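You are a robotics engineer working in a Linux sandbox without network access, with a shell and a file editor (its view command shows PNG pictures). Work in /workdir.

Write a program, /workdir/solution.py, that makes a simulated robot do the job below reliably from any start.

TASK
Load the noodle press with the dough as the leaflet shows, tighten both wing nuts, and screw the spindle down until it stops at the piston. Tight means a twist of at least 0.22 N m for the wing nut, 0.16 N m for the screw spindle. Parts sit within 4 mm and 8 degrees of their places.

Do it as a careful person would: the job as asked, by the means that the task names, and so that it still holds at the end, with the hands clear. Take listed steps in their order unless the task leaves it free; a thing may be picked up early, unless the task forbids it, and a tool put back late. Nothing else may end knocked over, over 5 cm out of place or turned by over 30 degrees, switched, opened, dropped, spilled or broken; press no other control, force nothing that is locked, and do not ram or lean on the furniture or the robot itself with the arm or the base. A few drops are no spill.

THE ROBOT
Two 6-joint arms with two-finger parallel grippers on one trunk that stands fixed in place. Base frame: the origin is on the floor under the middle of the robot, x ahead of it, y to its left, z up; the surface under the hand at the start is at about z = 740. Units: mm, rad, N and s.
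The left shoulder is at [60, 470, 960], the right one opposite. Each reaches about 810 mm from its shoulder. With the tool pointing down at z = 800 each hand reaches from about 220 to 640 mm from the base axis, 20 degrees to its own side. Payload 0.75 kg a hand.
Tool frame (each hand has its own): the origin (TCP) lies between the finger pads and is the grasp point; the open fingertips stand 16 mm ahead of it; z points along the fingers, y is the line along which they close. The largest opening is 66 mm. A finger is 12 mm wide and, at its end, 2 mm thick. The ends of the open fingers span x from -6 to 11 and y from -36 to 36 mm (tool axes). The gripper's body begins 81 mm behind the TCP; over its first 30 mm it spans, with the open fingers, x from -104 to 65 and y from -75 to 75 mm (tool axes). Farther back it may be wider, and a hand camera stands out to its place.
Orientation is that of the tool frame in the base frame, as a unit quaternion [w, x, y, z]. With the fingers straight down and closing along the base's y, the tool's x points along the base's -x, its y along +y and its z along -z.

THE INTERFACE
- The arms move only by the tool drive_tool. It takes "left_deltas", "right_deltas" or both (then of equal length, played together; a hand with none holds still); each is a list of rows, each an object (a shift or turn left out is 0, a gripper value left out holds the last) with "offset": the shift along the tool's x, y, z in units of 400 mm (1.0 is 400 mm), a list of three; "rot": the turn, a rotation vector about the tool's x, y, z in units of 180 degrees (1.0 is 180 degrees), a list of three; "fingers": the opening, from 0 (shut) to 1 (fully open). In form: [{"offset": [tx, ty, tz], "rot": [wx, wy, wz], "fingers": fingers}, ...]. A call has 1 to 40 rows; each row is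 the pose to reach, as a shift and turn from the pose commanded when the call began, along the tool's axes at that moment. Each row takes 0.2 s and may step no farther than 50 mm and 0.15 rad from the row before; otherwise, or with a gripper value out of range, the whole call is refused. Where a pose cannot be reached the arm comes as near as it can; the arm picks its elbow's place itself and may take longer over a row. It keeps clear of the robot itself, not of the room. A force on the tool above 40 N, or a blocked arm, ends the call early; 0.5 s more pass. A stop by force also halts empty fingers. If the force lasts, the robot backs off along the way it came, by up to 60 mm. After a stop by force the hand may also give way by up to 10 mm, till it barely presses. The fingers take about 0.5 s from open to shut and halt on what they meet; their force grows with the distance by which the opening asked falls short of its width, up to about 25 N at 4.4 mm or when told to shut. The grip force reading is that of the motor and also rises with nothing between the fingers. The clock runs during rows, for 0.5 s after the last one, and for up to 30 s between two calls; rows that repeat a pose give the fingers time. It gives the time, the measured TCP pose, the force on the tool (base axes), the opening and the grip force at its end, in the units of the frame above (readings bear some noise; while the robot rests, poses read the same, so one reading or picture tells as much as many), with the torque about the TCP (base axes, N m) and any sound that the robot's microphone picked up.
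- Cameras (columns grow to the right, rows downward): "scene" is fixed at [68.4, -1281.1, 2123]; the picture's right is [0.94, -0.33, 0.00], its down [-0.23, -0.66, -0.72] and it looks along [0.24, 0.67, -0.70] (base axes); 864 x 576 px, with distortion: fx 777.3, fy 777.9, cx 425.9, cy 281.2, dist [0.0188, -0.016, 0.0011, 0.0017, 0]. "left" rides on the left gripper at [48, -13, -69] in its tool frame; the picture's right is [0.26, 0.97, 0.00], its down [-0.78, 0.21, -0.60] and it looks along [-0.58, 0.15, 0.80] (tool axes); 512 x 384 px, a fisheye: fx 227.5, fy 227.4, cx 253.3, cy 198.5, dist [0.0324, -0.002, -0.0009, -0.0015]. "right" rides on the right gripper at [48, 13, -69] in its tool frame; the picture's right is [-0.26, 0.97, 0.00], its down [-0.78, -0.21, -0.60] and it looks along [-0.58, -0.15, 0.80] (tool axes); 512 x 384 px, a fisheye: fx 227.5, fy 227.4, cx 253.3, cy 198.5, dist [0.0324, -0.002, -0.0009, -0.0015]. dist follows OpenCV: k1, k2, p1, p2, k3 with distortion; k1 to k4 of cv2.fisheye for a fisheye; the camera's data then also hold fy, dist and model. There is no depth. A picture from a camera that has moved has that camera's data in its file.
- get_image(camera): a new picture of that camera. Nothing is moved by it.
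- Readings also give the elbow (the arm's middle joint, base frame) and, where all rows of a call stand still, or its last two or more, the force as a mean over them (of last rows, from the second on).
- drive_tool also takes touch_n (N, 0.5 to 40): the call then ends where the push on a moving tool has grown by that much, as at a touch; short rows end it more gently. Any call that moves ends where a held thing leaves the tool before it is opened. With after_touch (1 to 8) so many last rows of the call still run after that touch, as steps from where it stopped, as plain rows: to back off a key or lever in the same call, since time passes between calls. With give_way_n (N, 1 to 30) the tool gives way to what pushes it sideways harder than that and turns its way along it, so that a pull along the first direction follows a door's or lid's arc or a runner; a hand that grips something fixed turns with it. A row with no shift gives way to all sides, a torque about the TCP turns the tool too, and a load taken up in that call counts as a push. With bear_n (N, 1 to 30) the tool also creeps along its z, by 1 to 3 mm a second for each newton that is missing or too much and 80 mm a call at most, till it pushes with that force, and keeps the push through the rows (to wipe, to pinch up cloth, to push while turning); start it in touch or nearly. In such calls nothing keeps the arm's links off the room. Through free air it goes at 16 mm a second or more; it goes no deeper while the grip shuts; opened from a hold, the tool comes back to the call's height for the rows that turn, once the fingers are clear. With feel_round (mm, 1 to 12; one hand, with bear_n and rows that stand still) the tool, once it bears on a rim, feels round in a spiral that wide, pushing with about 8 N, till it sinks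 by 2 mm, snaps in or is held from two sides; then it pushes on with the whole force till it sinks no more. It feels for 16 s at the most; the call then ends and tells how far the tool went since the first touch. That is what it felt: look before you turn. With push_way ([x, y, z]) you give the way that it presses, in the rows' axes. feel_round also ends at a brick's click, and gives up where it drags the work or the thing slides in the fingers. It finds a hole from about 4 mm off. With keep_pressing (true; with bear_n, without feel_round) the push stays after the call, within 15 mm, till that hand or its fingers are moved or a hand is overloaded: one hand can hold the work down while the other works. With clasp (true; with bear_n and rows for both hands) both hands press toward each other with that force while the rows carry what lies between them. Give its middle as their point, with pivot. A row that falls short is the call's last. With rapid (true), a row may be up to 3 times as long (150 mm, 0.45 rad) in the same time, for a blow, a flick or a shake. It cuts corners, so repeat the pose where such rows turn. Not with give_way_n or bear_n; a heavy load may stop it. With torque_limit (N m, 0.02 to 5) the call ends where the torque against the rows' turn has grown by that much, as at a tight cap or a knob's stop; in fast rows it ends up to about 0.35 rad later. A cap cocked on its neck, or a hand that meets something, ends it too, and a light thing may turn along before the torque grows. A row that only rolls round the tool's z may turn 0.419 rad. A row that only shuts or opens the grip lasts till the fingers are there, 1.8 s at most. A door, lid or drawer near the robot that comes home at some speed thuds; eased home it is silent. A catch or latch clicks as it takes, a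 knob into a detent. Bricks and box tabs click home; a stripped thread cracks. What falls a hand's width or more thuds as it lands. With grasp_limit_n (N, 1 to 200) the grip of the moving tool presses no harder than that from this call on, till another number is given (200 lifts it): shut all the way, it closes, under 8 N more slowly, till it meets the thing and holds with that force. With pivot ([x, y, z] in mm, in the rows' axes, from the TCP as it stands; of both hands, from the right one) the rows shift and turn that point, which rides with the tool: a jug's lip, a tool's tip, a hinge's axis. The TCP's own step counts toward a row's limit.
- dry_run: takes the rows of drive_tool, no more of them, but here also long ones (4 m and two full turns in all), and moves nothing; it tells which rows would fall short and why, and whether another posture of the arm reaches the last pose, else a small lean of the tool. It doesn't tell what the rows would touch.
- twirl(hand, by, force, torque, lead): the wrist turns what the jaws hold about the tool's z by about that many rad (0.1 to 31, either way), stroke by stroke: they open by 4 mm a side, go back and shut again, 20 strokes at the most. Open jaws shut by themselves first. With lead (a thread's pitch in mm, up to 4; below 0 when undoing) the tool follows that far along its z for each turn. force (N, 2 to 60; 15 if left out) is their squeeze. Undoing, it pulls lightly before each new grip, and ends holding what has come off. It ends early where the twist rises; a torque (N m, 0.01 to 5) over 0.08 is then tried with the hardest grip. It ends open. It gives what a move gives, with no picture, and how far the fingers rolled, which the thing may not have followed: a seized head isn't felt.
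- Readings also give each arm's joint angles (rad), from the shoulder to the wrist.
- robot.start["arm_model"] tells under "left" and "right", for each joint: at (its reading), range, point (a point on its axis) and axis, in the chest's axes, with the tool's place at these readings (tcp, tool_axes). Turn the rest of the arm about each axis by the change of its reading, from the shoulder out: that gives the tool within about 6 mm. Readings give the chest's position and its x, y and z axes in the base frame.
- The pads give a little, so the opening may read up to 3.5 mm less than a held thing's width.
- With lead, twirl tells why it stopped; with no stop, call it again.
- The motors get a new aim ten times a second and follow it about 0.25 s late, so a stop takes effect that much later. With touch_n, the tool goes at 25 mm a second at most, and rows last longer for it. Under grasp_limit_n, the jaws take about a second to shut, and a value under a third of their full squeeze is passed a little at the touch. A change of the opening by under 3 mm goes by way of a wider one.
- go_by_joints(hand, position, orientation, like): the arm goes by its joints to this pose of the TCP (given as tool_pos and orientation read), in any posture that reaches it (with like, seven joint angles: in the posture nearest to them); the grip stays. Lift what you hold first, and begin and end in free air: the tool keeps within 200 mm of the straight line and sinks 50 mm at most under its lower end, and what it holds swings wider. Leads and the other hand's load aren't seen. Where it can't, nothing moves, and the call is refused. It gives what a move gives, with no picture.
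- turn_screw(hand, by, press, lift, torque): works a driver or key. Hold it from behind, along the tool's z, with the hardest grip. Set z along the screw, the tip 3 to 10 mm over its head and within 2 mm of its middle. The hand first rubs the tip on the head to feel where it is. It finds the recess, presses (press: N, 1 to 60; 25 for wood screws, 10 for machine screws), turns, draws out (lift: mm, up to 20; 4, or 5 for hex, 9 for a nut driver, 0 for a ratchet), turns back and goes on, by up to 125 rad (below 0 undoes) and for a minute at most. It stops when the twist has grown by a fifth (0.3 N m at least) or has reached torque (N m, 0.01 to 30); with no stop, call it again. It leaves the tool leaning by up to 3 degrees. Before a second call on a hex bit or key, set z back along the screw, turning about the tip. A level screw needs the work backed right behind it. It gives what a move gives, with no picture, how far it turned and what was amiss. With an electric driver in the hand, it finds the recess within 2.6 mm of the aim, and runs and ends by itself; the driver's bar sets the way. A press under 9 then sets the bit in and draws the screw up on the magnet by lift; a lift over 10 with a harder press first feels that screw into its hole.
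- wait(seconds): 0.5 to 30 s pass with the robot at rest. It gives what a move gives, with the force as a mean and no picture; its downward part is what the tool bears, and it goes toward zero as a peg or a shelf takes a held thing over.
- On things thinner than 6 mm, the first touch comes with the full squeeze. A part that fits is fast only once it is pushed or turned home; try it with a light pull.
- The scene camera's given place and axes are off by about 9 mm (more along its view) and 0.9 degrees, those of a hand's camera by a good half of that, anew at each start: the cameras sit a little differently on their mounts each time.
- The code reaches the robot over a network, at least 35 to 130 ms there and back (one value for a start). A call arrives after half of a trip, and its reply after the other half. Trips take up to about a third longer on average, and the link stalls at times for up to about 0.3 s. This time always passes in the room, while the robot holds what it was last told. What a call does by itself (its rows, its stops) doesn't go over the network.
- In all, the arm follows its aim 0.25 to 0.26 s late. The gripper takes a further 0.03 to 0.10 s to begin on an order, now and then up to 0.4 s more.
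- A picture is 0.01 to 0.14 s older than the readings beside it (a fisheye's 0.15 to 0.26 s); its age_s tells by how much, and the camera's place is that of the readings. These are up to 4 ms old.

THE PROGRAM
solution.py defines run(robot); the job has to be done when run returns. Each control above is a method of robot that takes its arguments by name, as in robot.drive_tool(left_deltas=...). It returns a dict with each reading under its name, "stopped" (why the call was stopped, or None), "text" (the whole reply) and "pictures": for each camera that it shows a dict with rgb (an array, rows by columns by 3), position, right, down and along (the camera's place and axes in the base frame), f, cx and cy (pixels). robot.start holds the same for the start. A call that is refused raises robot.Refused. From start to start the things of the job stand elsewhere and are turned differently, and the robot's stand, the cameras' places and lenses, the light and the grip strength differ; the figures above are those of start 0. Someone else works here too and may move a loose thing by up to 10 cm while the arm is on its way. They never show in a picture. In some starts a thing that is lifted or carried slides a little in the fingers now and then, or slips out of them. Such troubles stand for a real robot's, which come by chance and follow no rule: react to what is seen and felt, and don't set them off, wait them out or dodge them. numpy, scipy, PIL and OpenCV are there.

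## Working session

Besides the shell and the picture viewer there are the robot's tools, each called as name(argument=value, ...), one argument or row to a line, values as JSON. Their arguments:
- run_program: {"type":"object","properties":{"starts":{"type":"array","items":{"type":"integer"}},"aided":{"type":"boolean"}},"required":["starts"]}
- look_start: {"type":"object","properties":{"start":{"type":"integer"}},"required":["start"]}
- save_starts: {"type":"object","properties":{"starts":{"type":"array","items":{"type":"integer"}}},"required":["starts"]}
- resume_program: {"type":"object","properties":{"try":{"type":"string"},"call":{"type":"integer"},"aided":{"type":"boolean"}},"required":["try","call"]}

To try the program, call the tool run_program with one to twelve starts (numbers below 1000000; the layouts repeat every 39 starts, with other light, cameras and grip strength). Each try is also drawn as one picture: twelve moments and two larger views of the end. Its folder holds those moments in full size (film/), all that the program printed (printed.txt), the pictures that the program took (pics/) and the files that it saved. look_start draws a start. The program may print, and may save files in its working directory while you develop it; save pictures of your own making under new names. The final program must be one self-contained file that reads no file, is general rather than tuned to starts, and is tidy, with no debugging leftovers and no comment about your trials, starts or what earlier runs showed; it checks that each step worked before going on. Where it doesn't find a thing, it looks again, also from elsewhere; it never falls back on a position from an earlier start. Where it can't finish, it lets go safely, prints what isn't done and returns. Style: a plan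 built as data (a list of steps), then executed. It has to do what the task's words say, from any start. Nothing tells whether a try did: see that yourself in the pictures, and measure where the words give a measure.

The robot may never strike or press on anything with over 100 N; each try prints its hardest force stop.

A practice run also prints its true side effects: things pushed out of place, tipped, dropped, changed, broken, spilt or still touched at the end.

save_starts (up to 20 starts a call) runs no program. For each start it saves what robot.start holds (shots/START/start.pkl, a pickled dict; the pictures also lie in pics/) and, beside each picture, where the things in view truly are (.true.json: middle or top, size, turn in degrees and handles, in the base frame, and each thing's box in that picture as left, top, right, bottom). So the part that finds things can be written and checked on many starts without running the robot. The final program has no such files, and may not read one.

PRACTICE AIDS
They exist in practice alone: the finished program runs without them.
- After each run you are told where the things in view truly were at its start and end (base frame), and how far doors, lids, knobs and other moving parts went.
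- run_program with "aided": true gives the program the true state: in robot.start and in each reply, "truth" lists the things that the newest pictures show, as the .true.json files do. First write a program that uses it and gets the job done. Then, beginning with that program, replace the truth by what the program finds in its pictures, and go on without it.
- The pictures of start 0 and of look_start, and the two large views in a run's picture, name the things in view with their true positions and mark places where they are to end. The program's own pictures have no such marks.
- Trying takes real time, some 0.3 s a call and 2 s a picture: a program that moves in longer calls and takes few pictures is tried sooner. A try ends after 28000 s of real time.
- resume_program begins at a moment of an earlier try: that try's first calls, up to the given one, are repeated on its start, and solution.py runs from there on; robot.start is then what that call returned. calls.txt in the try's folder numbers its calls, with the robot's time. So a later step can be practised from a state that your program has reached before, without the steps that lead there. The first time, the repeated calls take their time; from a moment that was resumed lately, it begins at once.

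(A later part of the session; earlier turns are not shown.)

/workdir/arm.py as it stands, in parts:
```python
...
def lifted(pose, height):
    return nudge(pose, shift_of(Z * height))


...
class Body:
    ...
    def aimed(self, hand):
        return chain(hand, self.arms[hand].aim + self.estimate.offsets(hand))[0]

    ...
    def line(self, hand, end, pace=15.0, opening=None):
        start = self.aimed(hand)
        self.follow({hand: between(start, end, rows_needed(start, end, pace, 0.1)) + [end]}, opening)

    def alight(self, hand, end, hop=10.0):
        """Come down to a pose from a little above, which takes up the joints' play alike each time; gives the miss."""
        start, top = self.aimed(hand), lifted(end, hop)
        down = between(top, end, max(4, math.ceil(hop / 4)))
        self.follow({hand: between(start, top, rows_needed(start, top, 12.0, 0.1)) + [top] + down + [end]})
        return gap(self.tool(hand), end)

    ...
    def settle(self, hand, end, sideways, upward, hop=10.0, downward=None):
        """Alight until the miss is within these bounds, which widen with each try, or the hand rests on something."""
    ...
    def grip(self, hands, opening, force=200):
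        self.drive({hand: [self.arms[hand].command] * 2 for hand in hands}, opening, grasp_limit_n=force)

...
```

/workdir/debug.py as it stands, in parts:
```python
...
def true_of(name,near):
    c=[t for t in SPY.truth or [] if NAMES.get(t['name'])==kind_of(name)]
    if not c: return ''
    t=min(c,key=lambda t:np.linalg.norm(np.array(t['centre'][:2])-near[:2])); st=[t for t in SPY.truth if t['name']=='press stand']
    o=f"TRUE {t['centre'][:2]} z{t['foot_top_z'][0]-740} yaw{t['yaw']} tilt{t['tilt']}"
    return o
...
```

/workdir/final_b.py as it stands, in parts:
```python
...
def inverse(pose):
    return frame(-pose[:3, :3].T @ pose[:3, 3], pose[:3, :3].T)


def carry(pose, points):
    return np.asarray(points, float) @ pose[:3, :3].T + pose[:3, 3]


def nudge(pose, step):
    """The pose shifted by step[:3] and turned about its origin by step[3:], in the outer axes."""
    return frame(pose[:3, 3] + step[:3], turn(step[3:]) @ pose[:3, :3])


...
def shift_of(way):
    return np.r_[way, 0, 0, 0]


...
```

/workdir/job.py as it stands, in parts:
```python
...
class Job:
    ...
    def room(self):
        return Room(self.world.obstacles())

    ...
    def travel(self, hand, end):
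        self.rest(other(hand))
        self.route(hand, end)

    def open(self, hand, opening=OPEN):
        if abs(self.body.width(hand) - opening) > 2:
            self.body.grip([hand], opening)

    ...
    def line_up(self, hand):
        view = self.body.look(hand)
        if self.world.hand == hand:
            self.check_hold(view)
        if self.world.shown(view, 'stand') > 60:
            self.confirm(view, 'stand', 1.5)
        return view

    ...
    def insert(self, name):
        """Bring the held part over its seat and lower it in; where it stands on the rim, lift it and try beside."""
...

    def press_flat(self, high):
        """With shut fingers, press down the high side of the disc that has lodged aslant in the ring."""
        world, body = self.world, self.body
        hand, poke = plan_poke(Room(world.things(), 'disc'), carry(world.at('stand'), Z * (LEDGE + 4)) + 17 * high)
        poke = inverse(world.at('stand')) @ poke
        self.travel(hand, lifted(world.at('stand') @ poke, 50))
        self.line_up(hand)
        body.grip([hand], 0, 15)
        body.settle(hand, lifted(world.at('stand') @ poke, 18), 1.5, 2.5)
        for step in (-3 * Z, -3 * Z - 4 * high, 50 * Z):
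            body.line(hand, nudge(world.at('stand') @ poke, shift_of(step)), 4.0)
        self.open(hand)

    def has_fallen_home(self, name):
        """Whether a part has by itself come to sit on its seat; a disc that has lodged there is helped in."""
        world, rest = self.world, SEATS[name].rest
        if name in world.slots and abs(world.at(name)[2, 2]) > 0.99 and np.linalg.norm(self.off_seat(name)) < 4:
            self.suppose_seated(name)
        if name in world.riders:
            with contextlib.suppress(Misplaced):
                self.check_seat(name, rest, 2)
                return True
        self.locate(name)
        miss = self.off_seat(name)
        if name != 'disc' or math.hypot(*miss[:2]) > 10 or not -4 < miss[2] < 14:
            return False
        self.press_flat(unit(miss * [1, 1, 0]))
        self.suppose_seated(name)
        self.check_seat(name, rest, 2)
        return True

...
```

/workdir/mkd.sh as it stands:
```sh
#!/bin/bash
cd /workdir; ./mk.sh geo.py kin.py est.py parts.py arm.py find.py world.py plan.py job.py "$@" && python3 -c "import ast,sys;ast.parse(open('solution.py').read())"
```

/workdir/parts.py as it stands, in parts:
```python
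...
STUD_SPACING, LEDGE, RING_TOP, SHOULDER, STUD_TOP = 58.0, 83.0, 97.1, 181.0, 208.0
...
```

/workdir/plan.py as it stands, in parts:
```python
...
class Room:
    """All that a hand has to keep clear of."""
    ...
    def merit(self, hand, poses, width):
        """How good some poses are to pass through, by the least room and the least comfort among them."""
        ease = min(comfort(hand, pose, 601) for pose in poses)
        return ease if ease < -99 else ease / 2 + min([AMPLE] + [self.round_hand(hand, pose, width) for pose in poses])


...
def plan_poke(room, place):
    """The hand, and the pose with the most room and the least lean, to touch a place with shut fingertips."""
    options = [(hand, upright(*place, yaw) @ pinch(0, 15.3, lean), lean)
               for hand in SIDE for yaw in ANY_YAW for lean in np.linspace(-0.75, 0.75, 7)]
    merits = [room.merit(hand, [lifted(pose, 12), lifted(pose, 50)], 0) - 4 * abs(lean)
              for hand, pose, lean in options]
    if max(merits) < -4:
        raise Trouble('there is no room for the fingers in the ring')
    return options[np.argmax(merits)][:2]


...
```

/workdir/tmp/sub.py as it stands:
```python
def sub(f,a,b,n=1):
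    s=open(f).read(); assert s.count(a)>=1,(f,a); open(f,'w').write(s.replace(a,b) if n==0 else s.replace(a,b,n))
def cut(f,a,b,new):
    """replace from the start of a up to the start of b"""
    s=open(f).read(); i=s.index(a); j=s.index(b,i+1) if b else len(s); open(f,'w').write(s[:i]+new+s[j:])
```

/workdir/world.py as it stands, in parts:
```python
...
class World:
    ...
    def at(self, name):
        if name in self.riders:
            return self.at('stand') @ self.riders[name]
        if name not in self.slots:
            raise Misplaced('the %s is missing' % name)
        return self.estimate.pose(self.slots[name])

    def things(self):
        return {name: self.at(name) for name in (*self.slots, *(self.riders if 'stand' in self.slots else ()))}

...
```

```bash
cd /workdir; python3 - <<'E'
import sys; sys.path.insert(0,'tmp')
from sub import *
sub('plan.py',"""    merits = [room.merit(hand, [lifted(pose, 12), lifted(pose, 50)], 0) - 4 * abs(lean)
              for hand, pose, lean in options]
    if max(merits) < -4:""","""    merits = [min(room.merit(hand, [lifted(pose, 14), lifted(pose, 50)], 0), 3) - 8 * abs(lean)
              for hand, pose, lean in options]
    if max(merits) < -8:""")
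cut('job.py','    def press_flat(self, high):','    def has_fallen_home','''    def press_flat(self, high):
        """With shut fingers, press down the high side of the disc that has lodged aslant in the ring."""
        world, body = self.world, self.body
        hand, poke = plan_poke(Room(world.things(), 'disc'), carry(world.at('stand'), Z * (LEDGE + 4)) + 21 * high)
        poke = inverse(world.at('stand')) @ poke
        self.travel(hand, lifted(world.at('stand') @ poke, 50))
        self.line_up(hand)
        body.grip([hand], 0, 15)
        body.settle(hand, lifted(world.at('stand') @ poke, 20), 1.0, 2.5)
        for height in (-3, -15, 50):
            body.line(hand, lifted(world.at('stand') @ poke, height), 4.0)
        self.open(hand)

''')
E
cat > poke.py <<'E'


# ---------------------------------------------------------------- practice only
import random
_let=Job.let_go; BOTCHED=[]
def let_(s):
    if s.world.held=='disc' and not BOTCHED:
        BOTCHED.append(1); h=s.world.hand; rnd=random.Random(int(s.body.reply['left_tool_pos'][0]*100)); a=rnd.uniform(0,6.28); d=rnd.uniform(3.5,7); z=rnd.uniform(2,20)
        s.body.alight(h,nudge(s.body.aimed(h),shift_of(np.array([d*math.cos(a),d*math.sin(a),z])))); print(f'botch d{d:.1f} z{z:.0f}')
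    return _let(s)
Job.let_go=let_
_pf=Job.press_flat
def press_flat_(self, high):
    print('high',high,true_of('disc',np.zeros(3)))
    _pf(self,high)
    print('   up',true_of('disc',np.zeros(3)))
Job.press_flat=press_flat_
E
echo '{"last":3}' > cfg.json; ./mkd.sh debug.py poke.py; cat debug.py; cat arm.py
```

```text
# ---------------------------------------------------------------- practice only
import pickle, time, os, traceback, json
np.set_printoptions(precision=1, suppress=True, linewidth=220)
DEG=np.array([1,1,1,57.3,57.3,57.3]); R=math.radians
NAMES={'noodle disc':'disc','press barrel':'barrel','rice dough roll':'dough','piston':'piston','bridge bar':'bar','wing nut':'nut','screw spindle':'spindle','parts block':'block','press stand':'stand'}
LOG=open('trace.txt','w')
def say(*a):
    print(f'#{SPY.n} t{SPY.t:.0f}',*a,file=LOG,flush=True)
def small(r):
    o={k:v for k,v in r.items() if k!='text'}
    if o.get('pictures'): o['pictures']={c:{**p,'rgb':cv2.imencode('.jpg',np.asarray(p['rgb']),[cv2.IMWRITE_JPEG_QUALITY,96,cv2.IMWRITE_JPEG_SAMPLING_FACTOR,cv2.IMWRITE_JPEG_SAMPLING_FACTOR_444])[1]} for c,p in o['pictures'].items()}
    return o
class Spy:
    def __init__(s,robot): s.r=robot; s.start=robot.start; s.Refused=robot.Refused; s.log=[('start',{},small(robot.start))]; s.n=0; s.t=0; s.truth=robot.start.get('truth'); s.pics=0
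    def __getattr__(s,name):
        def call(**kw):
            r=getattr(s.r,name)(**kw); s.n+=1; s.log.append((name,kw,small(r))); s.t=r.get('time',s.t)
            if name=='get_image': s.truth=r.get('truth'); s.pics+=1
            if r.get('stopped') and 'torque grew' not in r['stopped']: say('STOPPED',r['stopped'])
            for l in r['text'].split('\n'):
                if 'sound' in l or 'heard' in l or 'short' in l: say('TEXT',l[:200])
            return r
        return call
    def save(s): pickle.dump(s.log,open('log.pkl','wb'))
def true_of(name,near):
    c=[t for t in SPY.truth or [] if NAMES.get(t['name'])==kind_of(name)]
    if not c: return ''
    t=min(c,key=lambda t:np.linalg.norm(np.array(t['centre'][:2])-near[:2])); st=[t for t in SPY.truth if t['name']=='press stand']
    o=f"TRUE {t['centre'][:2]} z{t['foot_top_z'][0]-740} yaw{t['yaw']} tilt{t['tilt']}"
    return o
def wrap_(cls,name,after):
    f=getattr(cls,name) if cls else globals()[name]
    def g(*a,**k):
        r=f(*a,**k); after(r,*a,**k); return r
    setattr(cls,name,g) if cls else globals().__setitem__(name,g)
_sight=World.sight
def sight_(s,v,name,least=SURE):
    a=s.at(name); r=_sight(s,v,name,least)
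    SHARES.clear()
    if least<1: say(f'  sight {name} p{SPY.pics} {r:.2f}',s.at(name)[:2,3],f'{yaw_of(s.at(name))*57.3:.1f} d',gap(s.at(name),a)[:2],true_of(name,a[:3,3]) if name!='stand' else '')
    return r
World.sight=sight_
wrap_(None,'hunt',lambda r,*a: SHARES.append(round(r[1],2)))
SHARES=[]
def found_(r,s,v,name,c,pose,pv,d):
    P=r[0]; w=s.estimate.camera(v)@c@(pose if P is None else P)
    say(f'  {"held" if name==s.held else "rider"} {name} p{SPY.pics}',*SHARES,*(['NONE'] if P is None else ['MOVED'*r[1]+' d',gap(P,pose)*DEG,'' if name==s.held else P[:3,3]]),f'tilt {tilt_of(w)*57.3:.1f}',true_of(name,w[:3,3])); SHARES.clear()
wrap_(World,'find_on',found_)
wrap_(None,'find_mount',lambda r,*a: say(' mount',inverse(r[0])[:3,3],round(r[1],2)))
wrap_(World,'find',lambda r,s,name,*a: say(' find',name,r))
wrap_(Body,'alight',lambda r,s,h,e,hop=10: say(f'  alight hop{hop:.0f}',r*DEG,'F',s.reply[h+'_force']))
wrap_(Body,'grip',lambda r,s,hs,o,f=200: o==0 and say('  grip',[(s.width(h),s.reply[h+'_finger_force']) for h in hs],'F',[s.reply[h+'_force'] for h in hs]))
wrap_(Body,'roll',lambda r,s,h,a,**k: a>0 and say(f'  roll {a:.2f} stop {r} T',s.reply[h+'_wrist_torque'],'F',s.reply[h+'_force'],'miss',gap(s.tool(h),s.aimed(h))[:3],'w',s.width(h)))
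wrap_(None,'plan_work_spot',lambda r,*a: say(' spot',r[0] and [(c[:2,3],round(yaw_of(c)*57.3)) for c in r[0]],r[1]))
_rec=Job.recover
def rec_(s,t):
    say('RECOVER',t); print(f'  #{SPY.n}')
    if not isinstance(t,Trouble): print(''.join(traceback.format_exception(type(t),t,t.__traceback__))[-700:])
    _rec(s,t)
Job.recover=rec_
_pc=plan_carry
def plan_carry(things,name,least=-16.0,*a,**k):
    p=_pc(things,name,least,*a,**k)
    if least<0 and p.hand and 'stand' in things and np.allclose(things['stand'],JOB.world.at('stand')): z=p.grasp[:3,2]; say(f' plan {name} {p.hand} merit {p.merit:.1f} lean {math.degrees(math.atan2(z[0],-z[2])):.0f} side {z[1]*57.3:.0f} yaw {p.yaw*57.3:.0f}')
    return p
class Pk(pickle.Pickler):
    def persistent_id(s,o):
        if o is SPY: return 'SPY'
        if o is JOB.body.reply: return 'SPY'
        return o.__name__ if isinstance(o,type) and globals().get(o.__name__) is o and o.__module__==Pk.__module__ else None
class Un(pickle.Unpickler):
    def persistent_load(s,n): return globals()[n]
def run(robot):
    global SPY,JOB
    SPY=Spy(robot); first=0; cfg=json.load(open('/workdir/cfg.json')); c0=time.process_time()
    if robot.start['time']>0 and cfg.get('fresh'):
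        f=cfg['fresh']; first=f['step']; r=dict(SPY.wait(seconds=0.5)); r['pictures']={h:SPY.get_image(camera=h)['pictures'][h] for h in SIDE}; SPY.start=r
        JOB=job=Job(SPY); w=job.world; w.last_seen['stand']=upright(*f['stand'][:2],TABLE,R(f['stand'][2])); job.clear(); job.find_cameras(); V=job.overview()
        w.expect_at('stand',w.last_seen['stand'],1,0.01)
        for n in f['riders']: w.riders[n]=job.on_seat(n,THREADS['nut'].end if 'nut' in n else SEATS[n].rest,w.at('stand')@upright(0,0,0,math.pi/2))
        for v in w.best_views(V,'stand')[:9]*2: w.sight(v,'stand')
        job.home=job.estimate.add(upright(*f['home'],TABLE,0),np.ones(6)*1e-3)
        w.edge=f['home'][0]-234
        for n in f['riders']: w.riders[n]=job.on_seat(n,THREADS['nut'].end if 'nut' in n else SEATS[n].rest,w.at('stand')@upright(0,0,0,math.pi/2))
        for n in TO_FIND:
            if n not in f['riders'] and n not in f['lost']: w.find(n,V)
        for n,p in f['lost'].items(): w.last_seen[n]=upright(*p,TABLE,0)
    elif robot.start['time']>0:
        job,first,SPY.n,SPY.pics=Un(open(f"/workdir/runs/{cfg['resume']}.pkl",'rb')).load(); job.body.reply=robot.start; SPY.t=robot.start['time']
        if cfg.get('lose'):
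            name,h=cfg['lose']; job.body.arms={x:Arm(x,robot.start) for x in SIDE}; job.resting=set()
            job.world.forget(name); job.world.last_seen[name]=upright(*job.body.tool(h)[:2,3],TABLE,0)
    else: job=Job(SPY)
    JOB=job; marks=[]
    try:
        for k,(words,*step) in list(enumerate(PLAN+ENDING))[first:cfg.get('last',99)+1]:
            say('STEP',k,words); Pk(open(f'ck{k}.pkl','wb')).dump((job,k,SPY.n,SPY.pics)); marks.append(f'{k}@{SPY.n}')
            if not job.attempt(words,*step): print('FAILED',words); say('FAILED'); [job.attempt(*e) for e in ENDING]; break
        else: Pk(open(f'ck{k+1}.pkl','wb')).dump((job,k+1,SPY.n,SPY.pics))
    except BaseException as e: print(traceback.format_exc()[-900:] if isinstance(e,Exception) else "")
    print(' '.join(marks),f'end@{SPY.n} t{SPY.t:.0f} cpu{time.process_time()-c0:.0f} pics{SPY.pics}'); SPY.save()
from geo import *
from kin import *
from est import *


# ---------------------------------------------------------------- driving the arms

OPEN, JOINT_END = 66.0, 2.93


class Trouble(Exception):
    """A step has gone wrong in a way that another try may mend."""


class Slipped(Trouble):
    """The held thing has left the fingers."""


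class Misplaced(Trouble):
    """A thing is not where it should be."""


def lifted(pose, height):
    return nudge(pose, shift_of(Z * height))


def between(start, end, count):
    step = gap(end, start)
    return [nudge(start, step * (k + 1) / count) for k in range(count)]


def rows_needed(start, end, shift=45.0, spin=0.14):
    step = gap(end, start)
    return math.ceil(max(np.linalg.norm(step[:3]) / shift, np.linalg.norm(step[3:]) / spin, 1e-6))


class Arm:
    """One arm's last order, and how its soft joints sag under its weight and stick, in mrad."""

    SAG = np.array([0, 10.0, 11.1, 31.7, 14.0, -13.0])
    FRICTION, FRICTION_BY_LOAD = np.array([4.6, 2.9, 3.4, 0.7, 1.0, 5.2]), np.array([0, 4.8, 3.7, 12.3, 6.6, 28.0])

    def __init__(self, hand, reply):
        self.hand, self.trim, self.adrift = hand, np.zeros(6), True
        self.command = read_pose(reply, hand)
        self.aim, self.way = joints_for(hand, self.command), np.zeros(6)

    def order(self, joints):
        """The pose to command so that the joints, coming from the last aim, end at these readings."""
        joints = np.clip(self.aim + wrap(joints - self.aim), -JOINT_END, JOINT_END)
        self.way, self.aim = np.clip(self.way + (joints - self.aim) / 0.003, -1, 1), joints
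        tool, points, axes = chain(self.hand, joints)
        load = np.sum(np.cross(Z, carry(tool, (-15, 0, -105)) - points) * axes, axis=1) / 300
        load[1] += 0.8 * np.cross(Z, points[2] - points[1]) @ axes[1] / 300
        lag = (self.FRICTION + self.FRICTION_BY_LOAD * np.abs(load)) * self.way - self.SAG * load
        return chain(self.hand, joints + self.trim + lag / 1000)[0]

    def halt(self, before, after):
        """Guess the command that a stop leaves: the arm stays as far from it as it was before the call."""
        self.aim, self.adrift = joints_for(self.hand, after), True
        lead = joints_for(self.hand, self.command) - joints_for(self.hand, before)
        self.command = chain(self.hand, self.aim + lead)[0]


class Body:
    """The robot, moved and read in true poses."""

    def __init__(self, robot, estimate):
        self.robot, self.estimate, self.reply = robot, estimate, robot.start
        self.arms = {hand: Arm(hand, robot.start) for hand in SIDE}
        self.first_views = {hand: self.view_of(hand, robot.start) for hand in SIDE}

    def tool(self, hand):
        return self.estimate.tool(hand, read_joints(self.reply, hand), read_pose(self.reply, hand))

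    def aimed(self, hand):
        return chain(hand, self.arms[hand].aim + self.estimate.offsets(hand))[0]

    def width(self, hand):
        return self.reply[hand + '_grip_width']

    def force(self, hand):
        return np.linalg.norm(self.reply[hand + '_force'])

    def view_of(self, hand, reply):
        picture = Picture(reply['pictures'][hand])
        return View(hand, picture, read_joints(self.reply, hand), read_pose(self.reply, hand), self.width(hand))

    def look(self, hand):
        return self.view_of(hand, self.robot.get_image(camera=hand))

    def imagine(self, hand, pose):
        """A view as it would be from a true pose, but for the picture's colours."""
        joints = joints_for(hand, pose) - self.estimate.offsets(hand)
        return View(hand, self.first_views[hand].picture, joints, chain(hand, joints)[0], self.width(hand))

    def anchor(self, hand):
        """Give the arm an absolute order for where it stands, since rows only ever tell it changes."""
        arm = self.arms[hand]
        command = arm.order(joints_for(hand, read_pose(self.reply, hand)))
        self.reply = self.robot.go_by_joints(
            hand=hand, position=command[:3, 3].tolist(), like=self.reply[hand + '_joint angles'],
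            orientation=np.roll(Rotation.from_matrix(command[:3, :3]).as_quat(), 1).tolist())
        arm.command, arm.adrift = command, False

    def drive(self, commands, opening=None, **options):
        """Send each hand's list of commanded poses as rows; gives whether a limit on the torque ended them."""
        for first in range(0, max(map(len, commands.values())), 40):
            for hand, poses in commands.items():
                steps = [inverse(self.arms[hand].command) @ pose for pose in poses[first:first + 40]]
                options[hand + '_deltas'] = [
                    {'offset': np.round(step[:3, 3] / 400, 9).tolist(),
                     'rot': np.round(turn_of(step) / math.pi, 9).tolist(),
                     **({} if opening is None else {'fingers': min(opening / OPEN, 1.0)})} for step in steps]
            before, self.reply = self.reply, self.robot.drive_tool(**options)
            stopped = self.reply['stopped']
            for hand, poses in commands.items():
                arm, last = self.arms[hand], poses[first:first + 40][-1]
                if hand + ' hand out of reach' in self.reply['text']:
                    arm.adrift = True
                    if np.linalg.norm(gap(read_pose(self.reply, hand), last)[:3]) > 30:
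                        stopped = stopped or 'the %s hand falls short' % hand
                if stopped:
                    arm.halt(read_pose(before, hand), read_pose(self.reply, hand))
                else:
                    arm.command = last
            if stopped and 'torque grew' in stopped:
                return True
            if stopped:
                raise (Slipped if 'left the tool' in stopped else Trouble)(stopped)
        return False

    def follow(self, paths, opening=None, **options):
        """Take each hand through its list of true poses, a row for each."""
        commands = {hand: [self.arms[hand].command] for hand in paths}
        for poses in zip(*paths.values()):
            orders = {hand: self.arms[hand].order(joints_for(hand, pose) - self.estimate.offsets(hand))
                      for hand, pose in zip(paths, poses)}
            count = max(rows_needed(commands[hand][-1], order) for hand, order in orders.items())
            for hand, order in orders.items():
                commands[hand] += between(commands[hand][-1], order, count)
        self.drive({hand: poses[1:] for hand, poses in commands.items()}, opening, **options)

    def line(self, hand, end, pace=15.0, opening=None):
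        start = self.aimed(hand)
        self.follow({hand: between(start, end, rows_needed(start, end, pace, 0.1)) + [end]}, opening)

    def alight(self, hand, end, hop=10.0):
        """Come down to a pose from a little above, which takes up the joints' play alike each time; gives the miss."""
        start, top = self.aimed(hand), lifted(end, hop)
        down = between(top, end, max(4, math.ceil(hop / 4)))
        self.follow({hand: between(start, top, rows_needed(start, top, 12.0, 0.1)) + [top] + down + [end]})
        return gap(self.tool(hand), end)

    def learn(self, hand, share=0.5):
        """Allow for a share of what the arm, at rest in free air, falls short of its aim."""
        arm = self.arms[hand]
        short = np.clip(arm.aim - joints_for(hand, read_pose(self.reply, hand)), -0.015, 0.015)
        arm.trim = np.clip(arm.trim + share * short, -0.014, 0.014)

    def settle(self, hand, end, sideways, upward, hop=10.0, downward=None):
        """Alight until the miss is within these bounds, which widen with each try, or the hand rests on something."""
        for count in range(10):
            miss = self.alight(hand, end, hop if count == 0 else 10.0) / (1 + 0.15 * count)
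            near = math.hypot(*miss[:2]) < sideways and -(downward or upward) < miss[2] < upward
            if near or self.reply[hand + '_force'][2] > 11:
                return
            self.learn(hand, 0.5 if count < 3 else 0.3)

    def touch_down(self, hand):
        """Lower the fingertips the last bit, till they are felt to rest on the table."""
        for _ in range(3):
            if self.reply[hand + '_force'][2] < 9:
                self.line(hand, lifted(self.aimed(hand), -2.5))

    def grip(self, hands, opening, force=200):
        self.drive({hand: [self.arms[hand].command] * 2 for hand in hands}, opening, grasp_limit_n=force)

    def roll(self, hand, angle, pace=0.4, **options):
        """Turn the last joint alone, clockwise as seen along the fingers."""
        arm, count = self.arms[hand], int(abs(angle) / pace) + 1
        arm.aim = arm.aim - SIDE[hand] * angle * np.eye(6)[5]
        poses = [arm.command @ upright(0, 0, 0, angle * (k + 1) / count) for k in range(count)]
        return self.drive({hand: poses}, **options)
```

run_program(
  starts=[441,444,433,447,448,449,450,451],
  aided=true,
)

```text
start 441: the program ran to its end; ended at 705 s after 269 calls; force stops 0; side effects: none; picture: runs/065_start441/film.png
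truly, at the start (base frame, mm): noodle disc middle [578.0, 323.0, 782.0], turned 53.0 degrees; press barrel middle [412.0, 279.0, 775.0], turned -74.0 degrees; rice dough roll middle [363.0, 129.0, 762.0], turned -165.0 degrees; piston middle [351.0, 7.0, 762.0], turned -110.0 degrees; bridge bar middle [621.0, -164.0, 750.0], turned 112.0 degrees; wing nut middle [509.0, -169.0, 752.0], turned -65.0 degrees; wing nut middle [360.0, -224.0, 752.0], turned -166.0 degrees; screw spindle middle [542.0, 275.0, 786.0], turned -37.0 degrees; press stand middle [544.0, 70.0, 844.0], turned -90.0 degrees; steel saucer middle [420.0, 390.0, 745.0], turned 90.0 degrees; parts block middle [560.0, 299.0, 760.0], turned -127.0 degrees
truly, at the end (base frame, mm): noodle disc middle [518.0, 73.0, 832.0], turned 159.0 degrees; press barrel middle [412.0, 279.0, 775.0], turned -74.0 degrees; rice dough roll middle [363.0, 129.0, 762.0], turned -165.0 degrees; piston middle [351.0, 7.0, 762.0], turned -110.0 degrees; bridge bar middle [621.0, -164.0, 750.0], turned 112.0 degrees; wing nut middle [509.0, -169.0, 752.0], turned -65.0 degrees; wing nut middle [360.0, -224.0, 752.0], turned -166.0 degrees; screw spindle middle [542.0, 275.0, 786.0], turned -37.0 degrees; steel saucer middle [420.0, 390.0, 745.0], turned 90.0 degrees; parts block middle [560.0, 299.0, 760.0], turned -127.0 degrees; press stand middle [544.0, 70.0, 844.0], turned -90.0 degrees
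botch d5.4 z8
While trying to lay the disc in the ring: the disc does not sit right.
  #61
high [-0.5  0.9  0. ] TRUE [518.0, 73.0] z78.0 yaw159.0 tilt19
   up TRUE [518.0, 73.0] z78.0 yaw160.0 tilt19
While trying to lay the disc in the ring: the disc is not where it was.
  #85
high [-0.5  0.9  0. ] TRUE [518.0, 73.0] z78.0 yaw159.0 tilt19
   up TRUE [518.0, 73.0] z78.0 yaw159.0 tilt19
While trying to lay the disc in the ring: the disc is not where it was.
  #107
high [-0.5  0.9  0. ] TRUE [518.0, 73.0] z78.0 yaw159.0 tilt19
   up TRUE [518.0, 73.0] z78.0 yaw159.0 tilt19
While trying to lay the disc in the ring: the disc does not sit right.
  #129
high [-0.5  0.9  0. ] TRUE [518.0, 73.0] z78.0 yaw159.0 tilt19
   up TRUE [518.0, 73.0] z78.0 yaw159.0 tilt19
While trying to lay the disc in the ring: the disc is not where it was.
  #154
high [-0.5  0.9  0. ] TRUE [518.0, 73.0] z78.0 yaw159.0 tilt19
   up TRUE [518.0, 73.0] z78.0 yaw159.0 tilt19
While trying to lay the disc in the ring: the disc is not where it was.
  #183
high [-0.6  0.8  0. ] TRUE [518.0, 73.0] z78.0 yaw159.0 tilt19
   up TRUE [518.0, 73.0] z78.0 yaw159.0 tilt19
While trying to lay the disc in the ring: the disc does not sit right.
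  #205
high [-0.6  0.8  0. ] TRUE [518.0, 73.0] z78.0 yaw159.0 tilt19
   up TRUE [518.0, 73.0] z78.0 yaw159.0 tilt19
While trying to lay the disc in the ring: the disc does not sit right.
  #234
high [-0.5  0.9  0. ] TRUE [518.0, 73.0] z79.0 yaw159.0 tilt18
   up TRUE [518.0, 73.0] z79.0 yaw159.0 tilt18
While trying to lay the disc in the ring: the disc is not where it was.
FAILED lay the disc in the ring
0@0 1@4 2@33 end@269 t705 cpu161 pics97

start 444: the program ran to its end; ended at 376 s after 165 calls; force stops 0; side effects: none; picture: runs/065_start444/film.png
truly, at the start (base frame, mm): noodle disc middle [651.0, 116.0, 782.0], turned 99.0 degrees; press barrel middle [313.0, 89.0, 775.0], turned -159.0 degrees; rice dough roll middle [454.0, 427.0, 762.0], turned -39.0 degrees; piston middle [316.0, -275.0, 762.0], turned 4.0 degrees; bridge bar middle [531.0, -308.0, 750.0], turned -3.0 degrees; wing nut middle [443.0, -356.0, 752.0], turned 12.0 degrees; wing nut middle [301.0, -474.0, 752.0], turned -105.0 degrees; screw spindle middle [660.0, 57.0, 786.0], turned 9.0 degrees; press stand middle [494.0, -30.0, 844.0], turned -90.0 degrees; steel saucer middle [370.0, 290.0, 745.0], turned 90.0 degrees
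truly, at the end (base frame, mm): noodle disc middle [472.0, -38.0, 825.0], turned 158.0 degrees; press barrel middle [472.0, -38.0, 862.0], turned -170.0 degrees; rice dough roll middle [454.0, 427.0, 762.0], turned -39.0 degrees; piston middle [316.0, -275.0, 762.0], turned 4.0 degrees; bridge bar middle [531.0, -308.0, 750.0], turned -3.0 degrees; wing nut middle [443.0, -356.0, 752.0], turned 12.0 degrees; wing nut middle [301.0, -474.0, 752.0], turned -105.0 degrees; screw spindle middle [660.0, 57.0, 786.0], turned 9.0 degrees; press stand middle [496.0, -36.0, 844.0], turned -87.0 degrees; parts block middle [655.0, 86.0, 760.0], turned -81.0 degrees; steel saucer middle [370.0, 290.0, 745.0], turned 90.0 degrees; leaflet middle [778.0, -333.0, 873.0], turned -98.0 degrees
botch d5.7 z19
While trying to lay the disc in the ring: the disc does not sit right.
  #62
While trying to lay the disc in the ring: the disc lies where no hand can take hold of it.
  #70
high [0.6 0.8 0. ] TRUE [470.0, -30.0] z65.0 yaw174.0 tilt93
   up TRUE [470.0, -30.0] z65.0 yaw174.0 tilt93
While trying to lay the disc in the ring: the disc does not sit right.
  #96
high [-0. -1.  0.] TRUE [470.0, -34.0] z72.0 yaw155.0 tilt33
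   up TRUE [472.0, -39.0] z74.0 yaw157.0 tilt27
0@0 1@4 2@33 3@131 end@165 t375 cpu83 pics54

start 433: the program ran to its end; ended at 154 s after 72 calls; force stops 0; side effects: none; picture: runs/065_start433/film.png
truly, at the start (base frame, mm): noodle disc middle [559.0, 244.0, 782.0], turned 63.0 degrees; press barrel middle [441.0, 329.0, 775.0], turned -95.0 degrees; rice dough roll middle [290.0, -57.0, 762.0], turned 172.0 degrees; piston middle [316.0, -261.0, 762.0], turned 74.0 degrees; bridge bar middle [461.0, -400.0, 750.0], turned 159.0 degrees; wing nut middle [515.0, -182.0, 752.0], turned -90.0 degrees; wing nut middle [362.0, -321.0, 752.0], turned 179.0 degrees; screw spindle middle [531.0, 190.0, 786.0], turned -27.0 degrees; press stand middle [444.0, -30.0, 844.0], turned -90.0 degrees; leaflet middle [673.0, -211.0, 873.0], turned -85.0 degrees; steel saucer middle [320.0, 290.0, 745.0], turned 90.0 degrees; parts block middle [545.0, 217.0, 760.0], turned -117.0 degrees
truly, at the end (base frame, mm): noodle disc middle [420.0, -30.0, 825.0], turned 172.0 degrees; press barrel middle [420.0, -30.0, 862.0], turned -129.0 degrees; rice dough roll middle [290.0, -57.0, 762.0], turned 172.0 degrees; piston middle [316.0, -261.0, 762.0], turned 74.0 degrees; bridge bar middle [461.0, -400.0, 750.0], turned 159.0 degrees; wing nut middle [515.0, -182.0, 752.0], turned -90.0 degrees; wing nut middle [362.0, -321.0, 752.0], turned 179.0 degrees; screw spindle middle [531.0, 190.0, 786.0], turned -27.0 degrees; press stand middle [444.0, -30.0, 844.0], turned -90.0 degrees; leaflet middle [673.0, -211.0, 873.0], turned -85.0 degrees; parts block middle [545.0, 217.0, 760.0], turned -117.0 degrees; steel saucer middle [320.0, 290.0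, 745.0], turned 90.0 degrees
botch d5.5 z7
0@0 1@4 2@33 3@53 end@72 t154 cpu49 pics27

start 447: the program ran to its end; ended at 289 s after 127 calls; force stops 0; side effects: none; picture: runs/065_start447/film.png
truly, at the start (base frame, mm): noodle disc middle [634.0, 195.0, 782.0], turned 83.0 degrees; press barrel middle [355.0, -1.0, 775.0], turned -155.0 degrees; rice dough roll middle [538.0, 328.0, 762.0], turned -180.0 degrees; piston middle [507.0, -248.0, 762.0], turned -11.0 degrees; bridge bar middle [635.0, -307.0, 750.0], turned 128.0 degrees; wing nut middle [406.0, -159.0, 752.0], turned 102.0 degrees; wing nut middle [444.0, -304.0, 752.0], turned 47.0 degrees; screw spindle middle [627.0, 135.0, 786.0], turned -7.0 degrees; press stand middle [544.0, -30.0, 844.0], turned -90.0 degrees; steel saucer middle [420.0, 290.0, 745.0], turned 90.0 degrees
truly, at the end (base frame, mm): noodle disc middle [520.0, -30.0, 825.0], turned 156.0 degrees; press barrel middle [519.0, -30.0, 862.0], turned -159.0 degrees; rice dough roll middle [538.0, 328.0, 762.0], turned -180.0 degrees; piston middle [507.0, -248.0, 762.0], turned -11.0 degrees; bridge bar middle [635.0, -307.0, 750.0], turned 128.0 degrees; wing nut middle [406.0, -159.0, 752.0], turned 102.0 degrees; wing nut middle [444.0, -304.0, 752.0], turned 47.0 degrees; screw spindle middle [627.0, 135.0, 786.0], turned -7.0 degrees; press stand middle [544.0, -30.0, 844.0], turned -90.0 degrees; parts block middle [631.0, 165.0, 760.0], turned -97.0 degrees; steel saucer middle [420.0, 290.0, 745.0], turned 90.0 degrees; leaflet middle [847.0, -225.0, 873.0], turned -94.0 degrees
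botch d6.0 z8
While trying to lay the disc in the ring: the disc does not sit right.
  #62
high [-0.8 -0.6  0. ] TRUE [517.0, -34.0] z72.0 yaw152.0 tilt36
   up TRUE [517.0, -34.0] z72.0 yaw152.0 tilt36
While trying to lay the disc in the ring: the disc does not sit right.
  #88
high [-0.6 -0.8  0. ] TRUE [518.0, -34.0] z78.0 yaw154.0 tilt26
   up TRUE [518.0, -34.0] z78.0 yaw154.0 tilt26
0@0 1@4 2@33 3@109 end@127 t289 cpu52 pics46

start 448: the program ran to its end; ended at 698 s after 296 calls; force stops 0; side effects: none; picture: runs/065_start448/film.png
truly, at the start (base frame, mm): noodle disc middle [546.0, 228.0, 782.0], turned 125.0 degrees; press barrel middle [376.0, -15.0, 775.0], turned 12.0 degrees; rice dough roll middle [359.0, 104.0, 762.0], turned 162.0 degrees; piston middle [357.0, -143.0, 762.0], turned -87.0 degrees; bridge bar middle [583.0, -331.0, 750.0], turned 144.0 degrees; wing nut middle [486.0, -239.0, 752.0], turned -160.0 degrees; wing nut middle [396.0, -343.0, 752.0], turned 63.0 degrees; screw spindle middle [581.0, 179.0, 786.0], turned 35.0 degrees; press stand middle [544.0, -30.0, 844.0], turned -90.0 degrees; steel saucer middle [420.0, 290.0, 745.0], turned 90.0 degrees; parts block middle [563.0, 204.0, 760.0], turned -55.0 degrees
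truly, at the end (base frame, mm): noodle disc middle [516.0, -28.0, 832.0], turned -130.0 degrees; press barrel middle [376.0, -15.0, 775.0], turned 12.0 degrees; rice dough roll middle [359.0, 104.0, 762.0], turned 162.0 degrees; piston middle [357.0, -143.0, 762.0], turned -87.0 degrees; bridge bar middle [583.0, -331.0, 750.0], turned 144.0 degrees; wing nut middle [486.0, -239.0, 752.0], turned -160.0 degrees; wing nut middle [396.0, -343.0, 752.0], turned 63.0 degrees; screw spindle middle [581.0, 179.0, 786.0], turned 35.0 degrees; steel saucer middle [420.0, 290.0, 745.0], turned 90.0 degrees; parts block middle [563.0, 204.0, 760.0], turned -55.0 degrees
While trying to lay the disc in the ring: stopped in row 15 (left hand): the held thing left the tool; the commanded pose is now the measured one.
  #42
While trying to lay the disc in the ring: the disc is not where it was.
  #81
While trying to lay the disc in the ring: stopped in row 7 (right hand): the held thing left the tool; the commanded pose is now the measured one.
  #119
botch d3.6 z9
While trying to lay the disc in the ring: the disc does not sit right.
  #159
While trying to lay the disc in the ring: the disc lies where no hand can take hold of it.
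  #166
high [-0.7  0.7  0. ] TRUE [596.0, 10.0] z71.0 yaw-120.0 tilt139
   up TRUE [596.0, 10.0] z71.0 yaw-120.0 tilt139
While trying to lay the disc in the ring: the disc does not sit right.
  #193
high [-0.8  0.6  0. ] TRUE [598.0, 9.0] z80.0 yaw-117.0 tilt161
   up TRUE [599.0, 9.0] z80.0 yaw-118.0 tilt161
While trying to lay the disc in the ring: the disc does not sit right.
  #222
high [-0.7  0.7  0. ] TRUE [600.0, 10.0] z80.0 yaw-118.0 tilt162
   up TRUE [602.0, 10.0] z80.0 yaw-119.0 tilt162
While trying to lay the disc in the ring: the disc does not sit right.
  #249
high [-0.7  0.7  0. ] TRUE [603.0, 11.0] z80.0 yaw-120.0 tilt162
   up TRUE [604.0, 12.0] z80.0 yaw-120.0 tilt161
While trying to lay the disc in the ring: the disc does not sit right.
FAILED lay the disc in the ring
0@0 1@4 2@33 end@296 t698 cpu119 pics91

start 449: the program ran to its end; ended at 535 s after 243 calls; force stops 0; side effects: none; picture: runs/065_start449/film.png
truly, at the start (base frame, mm): noodle disc middle [474.0, 293.0, 782.0], turned 74.0 degrees; press barrel middle [287.0, 199.0, 775.0], turned 27.0 degrees; rice dough roll middle [433.0, 444.0, 762.0], turned 47.0 degrees; piston middle [306.0, -60.0, 762.0], turned 5.0 degrees; bridge bar middle [468.0, -213.0, 750.0], turned 109.0 degrees; wing nut middle [363.0, -224.0, 752.0], turned 159.0 degrees; wing nut middle [376.0, -321.0, 752.0], turned -135.0 degrees; screw spindle middle [458.0, 235.0, 786.0], turned -16.0 degrees; press stand middle [444.0, 20.0, 844.0], turned -90.0 degrees; parts block middle [466.0, 264.0, 760.0], turned -106.0 degrees; steel saucer middle [320.0, 340.0, 745.0], turned 90.0 degrees
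truly, at the end (base frame, mm): noodle disc middle [417.0, 21.0, 832.0], turned 115.0 degrees; press barrel middle [287.0, 199.0, 775.0], turned 27.0 degrees; rice dough roll middle [433.0, 444.0, 762.0], turned 47.0 degrees; piston middle [306.0, -60.0, 762.0], turned 5.0 degrees; bridge bar middle [468.0, -213.0, 750.0], turned 109.0 degrees; wing nut middle [363.0, -224.0, 752.0], turned 159.0 degrees; wing nut middle [376.0, -321.0, 752.0], turned -135.0 degrees; screw spindle middle [458.0, 235.0, 786.0], turned -16.0 degrees; steel saucer middle [320.0, 340.0, 745.0], turned 90.0 degrees; parts block middle [466.0, 264.0, 760.0], turned -106.0 degrees; leaflet middle [684.0, -311.0, 873.0], turned -81.0 degrees; press stand middle [444.0, 20.0, 844.0], turned -90.0 degrees
botch d5.4 z12
While trying to lay the disc in the ring: the disc does not sit right.
  #59
While trying to lay the disc in the ring: the disc lies where no hand can take hold of it.
  #67
high [-1.  -0.3  0. ] TRUE [415.0, 18.0] z74.0 yaw115.0 tilt35
   up TRUE [415.0, 18.0] z74.0 yaw115.0 tilt35
While trying to lay the disc in the ring: the disc does not sit right.
  #89
high [-0.8 -0.5 -0. ] TRUE [417.0, 20.0] z80.0 yaw116.0 tilt18
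   up TRUE [417.0, 20.0] z80.0 yaw116.0 tilt18
While trying to lay the disc in the ring: the disc does not sit right.
  #113
high [-0.9 -0.5 -0. ] TRUE [417.0, 20.0] z79.0 yaw116.0 tilt18
   up TRUE [417.0, 20.0] z79.0 yaw116.0 tilt18
While trying to lay the disc in the ring: the disc does not sit right.
  #140
high [-0.9 -0.4 -0. ] TRUE [417.0, 20.0] z78.0 yaw115.0 tilt19
   up TRUE [417.0, 20.0] z78.0 yaw115.0 tilt19
While trying to lay the disc in the ring: the disc does not sit right.
  #166
high [-0.8 -0.6 -0. ] TRUE [417.0, 20.0] z78.0 yaw115.0 tilt19
   up TRUE [417.0, 20.0] z78.0 yaw115.0 tilt19
While trying to lay the disc in the ring: the disc does not sit right.
  #194
high [-0.7 -0.7 -0. ] TRUE [417.0, 20.0] z78.0 yaw115.0 tilt19
   up TRUE [417.0, 20.0] z78.0 yaw115.0 tilt19
While trying to lay the disc in the ring: the disc does not sit right.
  #218
high [-1.   0.1  0. ] TRUE [417.0, 21.0] z76.0 yaw115.0 tilt22
   up TRUE [417.0, 21.0] z76.0 yaw115.0 tilt22
While trying to lay the disc in the ring: the disc does not sit right.
FAILED lay the disc in the ring
0@0 1@4 2@33 end@243 t535 cpu73 pics89

start 450: the program ran to its end; ended at 527 s after 226 calls; force stops 0; side effects: none; picture: runs/065_start450/film.png
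truly, at the start (base frame, mm): noodle disc middle [548.0, 270.0, 782.0], turned 92.0 degrees; press barrel middle [289.0, 69.0, 775.0], turned 38.0 degrees; rice dough roll middle [350.0, 422.0, 762.0], turned -100.0 degrees; piston middle [305.0, -191.0, 762.0], turned -10.0 degrees; bridge bar middle [478.0, -220.0, 750.0], turned 121.0 degrees; wing nut middle [308.0, -272.0, 752.0], turned 23.0 degrees; wing nut middle [418.0, -345.0, 752.0], turned 45.0 degrees; screw spindle middle [549.0, 210.0, 786.0], turned 2.0 degrees; press stand middle [444.0, -30.0, 844.0], turned -90.0 degrees; steel saucer middle [320.0, 290.0, 745.0], turned 90.0 degrees; parts block middle [548.0, 240.0, 760.0], turned -88.0 degrees; leaflet middle [688.0, -202.0, 873.0], turned -80.0 degrees
truly, at the end (base frame, mm): noodle disc middle [417.0, -31.0, 832.0], turned -164.0 degrees; press barrel middle [289.0, 69.0, 775.0], turned 38.0 degrees; rice dough roll middle [350.0, 422.0, 762.0], turned -100.0 degrees; piston middle [305.0, -191.0, 762.0], turned -10.0 degrees; bridge bar middle [478.0, -220.0, 750.0], turned 121.0 degrees; wing nut middle [308.0, -272.0, 752.0], turned 23.0 degrees; wing nut middle [418.0, -345.0, 752.0], turned 45.0 degrees; screw spindle middle [549.0, 210.0, 786.0], turned 2.0 degrees; steel saucer middle [320.0, 290.0, 745.0], turned 90.0 degrees; parts block middle [548.0, 240.0, 760.0], turned -88.0 degrees; press stand middle [444.0, -30.0, 844.0], turned -90.0 degrees
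botch d5.4 z2
While trying to lay the disc in the ring: the disc does not sit right.
  #60
While trying to lay the disc in the ring: the disc lies where no hand can take hold of it.
  #68
high [-0.7 -0.7  0. ] TRUE [415.0, -33.0] z69.0 yaw-174.0 tilt43
   up TRUE [415.0, -33.0] z69.0 yaw-174.0 tilt43
While trying to lay the disc in the ring: the disc does not sit right.
  #93
high [-0.9 -0.3  0. ] TRUE [417.0, -31.0] z80.0 yaw-165.0 tilt18
   up TRUE [417.0, -31.0] z80.0 yaw-165.0 tilt18
While trying to lay the disc in the ring: the disc does not sit right.
  #115
high [-1.  -0.3 -0. ] TRUE [417.0, -31.0] z80.0 yaw-165.0 tilt18
   up TRUE [417.0, -31.0] z80.0 yaw-165.0 tilt18
While trying to lay the disc in the ring: the disc does not sit right.
  #137
high [-0.9 -0.4  0. ] TRUE [417.0, -31.0] z80.0 yaw-165.0 tilt18
   up TRUE [417.0, -31.0] z80.0 yaw-165.0 tilt18
While trying to lay the disc in the ring: the disc does not sit right.
  #159
high [-1.  -0.3 -0. ] TRUE [417.0, -31.0] z80.0 yaw-164.0 tilt18
   up TRUE [417.0, -31.0] z80.0 yaw-164.0 tilt18
While trying to lay the disc in the ring: the disc does not sit right.
  #181
high [-0.9 -0.3 -0. ] TRUE [417.0, -31.0] z80.0 yaw-164.0 tilt18
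   up TRUE [417.0, -31.0] z80.0 yaw-164.0 tilt18
While trying to lay the disc in the ring: the disc does not sit right.
  #203
high [-0.9 -0.4  0. ] TRUE [417.0, -31.0] z80.0 yaw-164.0 tilt18
   up TRUE [417.0, -31.0] z80.0 yaw-164.0 tilt18
While trying to lay the disc in the ring: the disc does not sit right.
FAILED lay the disc in the ring
0@0 1@4 2@33 end@226 t527 cpu74 pics89

start 451: the program ran to its end; ended at 204 s after 100 calls; force stops 0; side effects: none; picture: runs/065_start451/film.png
truly, at the start (base frame, mm): noodle disc middle [567.0, 311.0, 782.0], turned 83.0 degrees; press barrel middle [350.0, 116.0, 775.0], turned 73.0 degrees; rice dough roll middle [347.0, -51.0, 762.0], turned -177.0 degrees; piston middle [303.0, -203.0, 762.0], turned 95.0 degrees; bridge bar middle [528.0, -347.0, 750.0], turned -171.0 degrees; wing nut middle [480.0, -191.0, 752.0], turned 139.0 degrees; wing nut middle [343.0, -294.0, 752.0], turned 72.0 degrees; screw spindle middle [560.0, 251.0, 786.0], turned -7.0 degrees; press stand middle [494.0, 20.0, 844.0], turned -90.0 degrees; steel saucer middle [370.0, 340.0, 745.0], turned 90.0 degrees
truly, at the end (base frame, mm): noodle disc middle [471.0, 19.0, 825.0], turned -161.0 degrees; press barrel middle [471.0, 20.0, 862.0], turned 78.0 degrees; rice dough roll middle [347.0, -51.0, 762.0], turned -177.0 degrees; piston middle [303.0, -203.0, 762.0], turned 95.0 degrees; bridge bar middle [528.0, -347.0, 750.0], turned -171.0 degrees; wing nut middle [480.0, -191.0, 752.0], turned 139.0 degrees; wing nut middle [343.0, -294.0, 752.0], turned 72.0 degrees; screw spindle middle [560.0, 251.0, 786.0], turned -7.0 degrees; press stand middle [494.0, 20.0, 844.0], turned -90.0 degrees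; parts block middle [563.0, 281.0, 760.0], turned -97.0 degrees; steel saucer middle [370.0, 340.0, 745.0], turned 90.0 degrees; leaflet middle [736.0, -297.0, 873.0], turned -92.0 degrees
botch d6.4 z9
While trying to lay the disc in the ring: the disc does not sit right.
  #61
high [-0.7 -0.7  0. ] TRUE [467.0, 16.0] z70.0 yaw-173.0 tilt36
   up TRUE [467.0, 16.0] z70.0 yaw-173.0 tilt36
0@0 1@4 2@33 3@83 end@100 t204 cpu52 pics37
```

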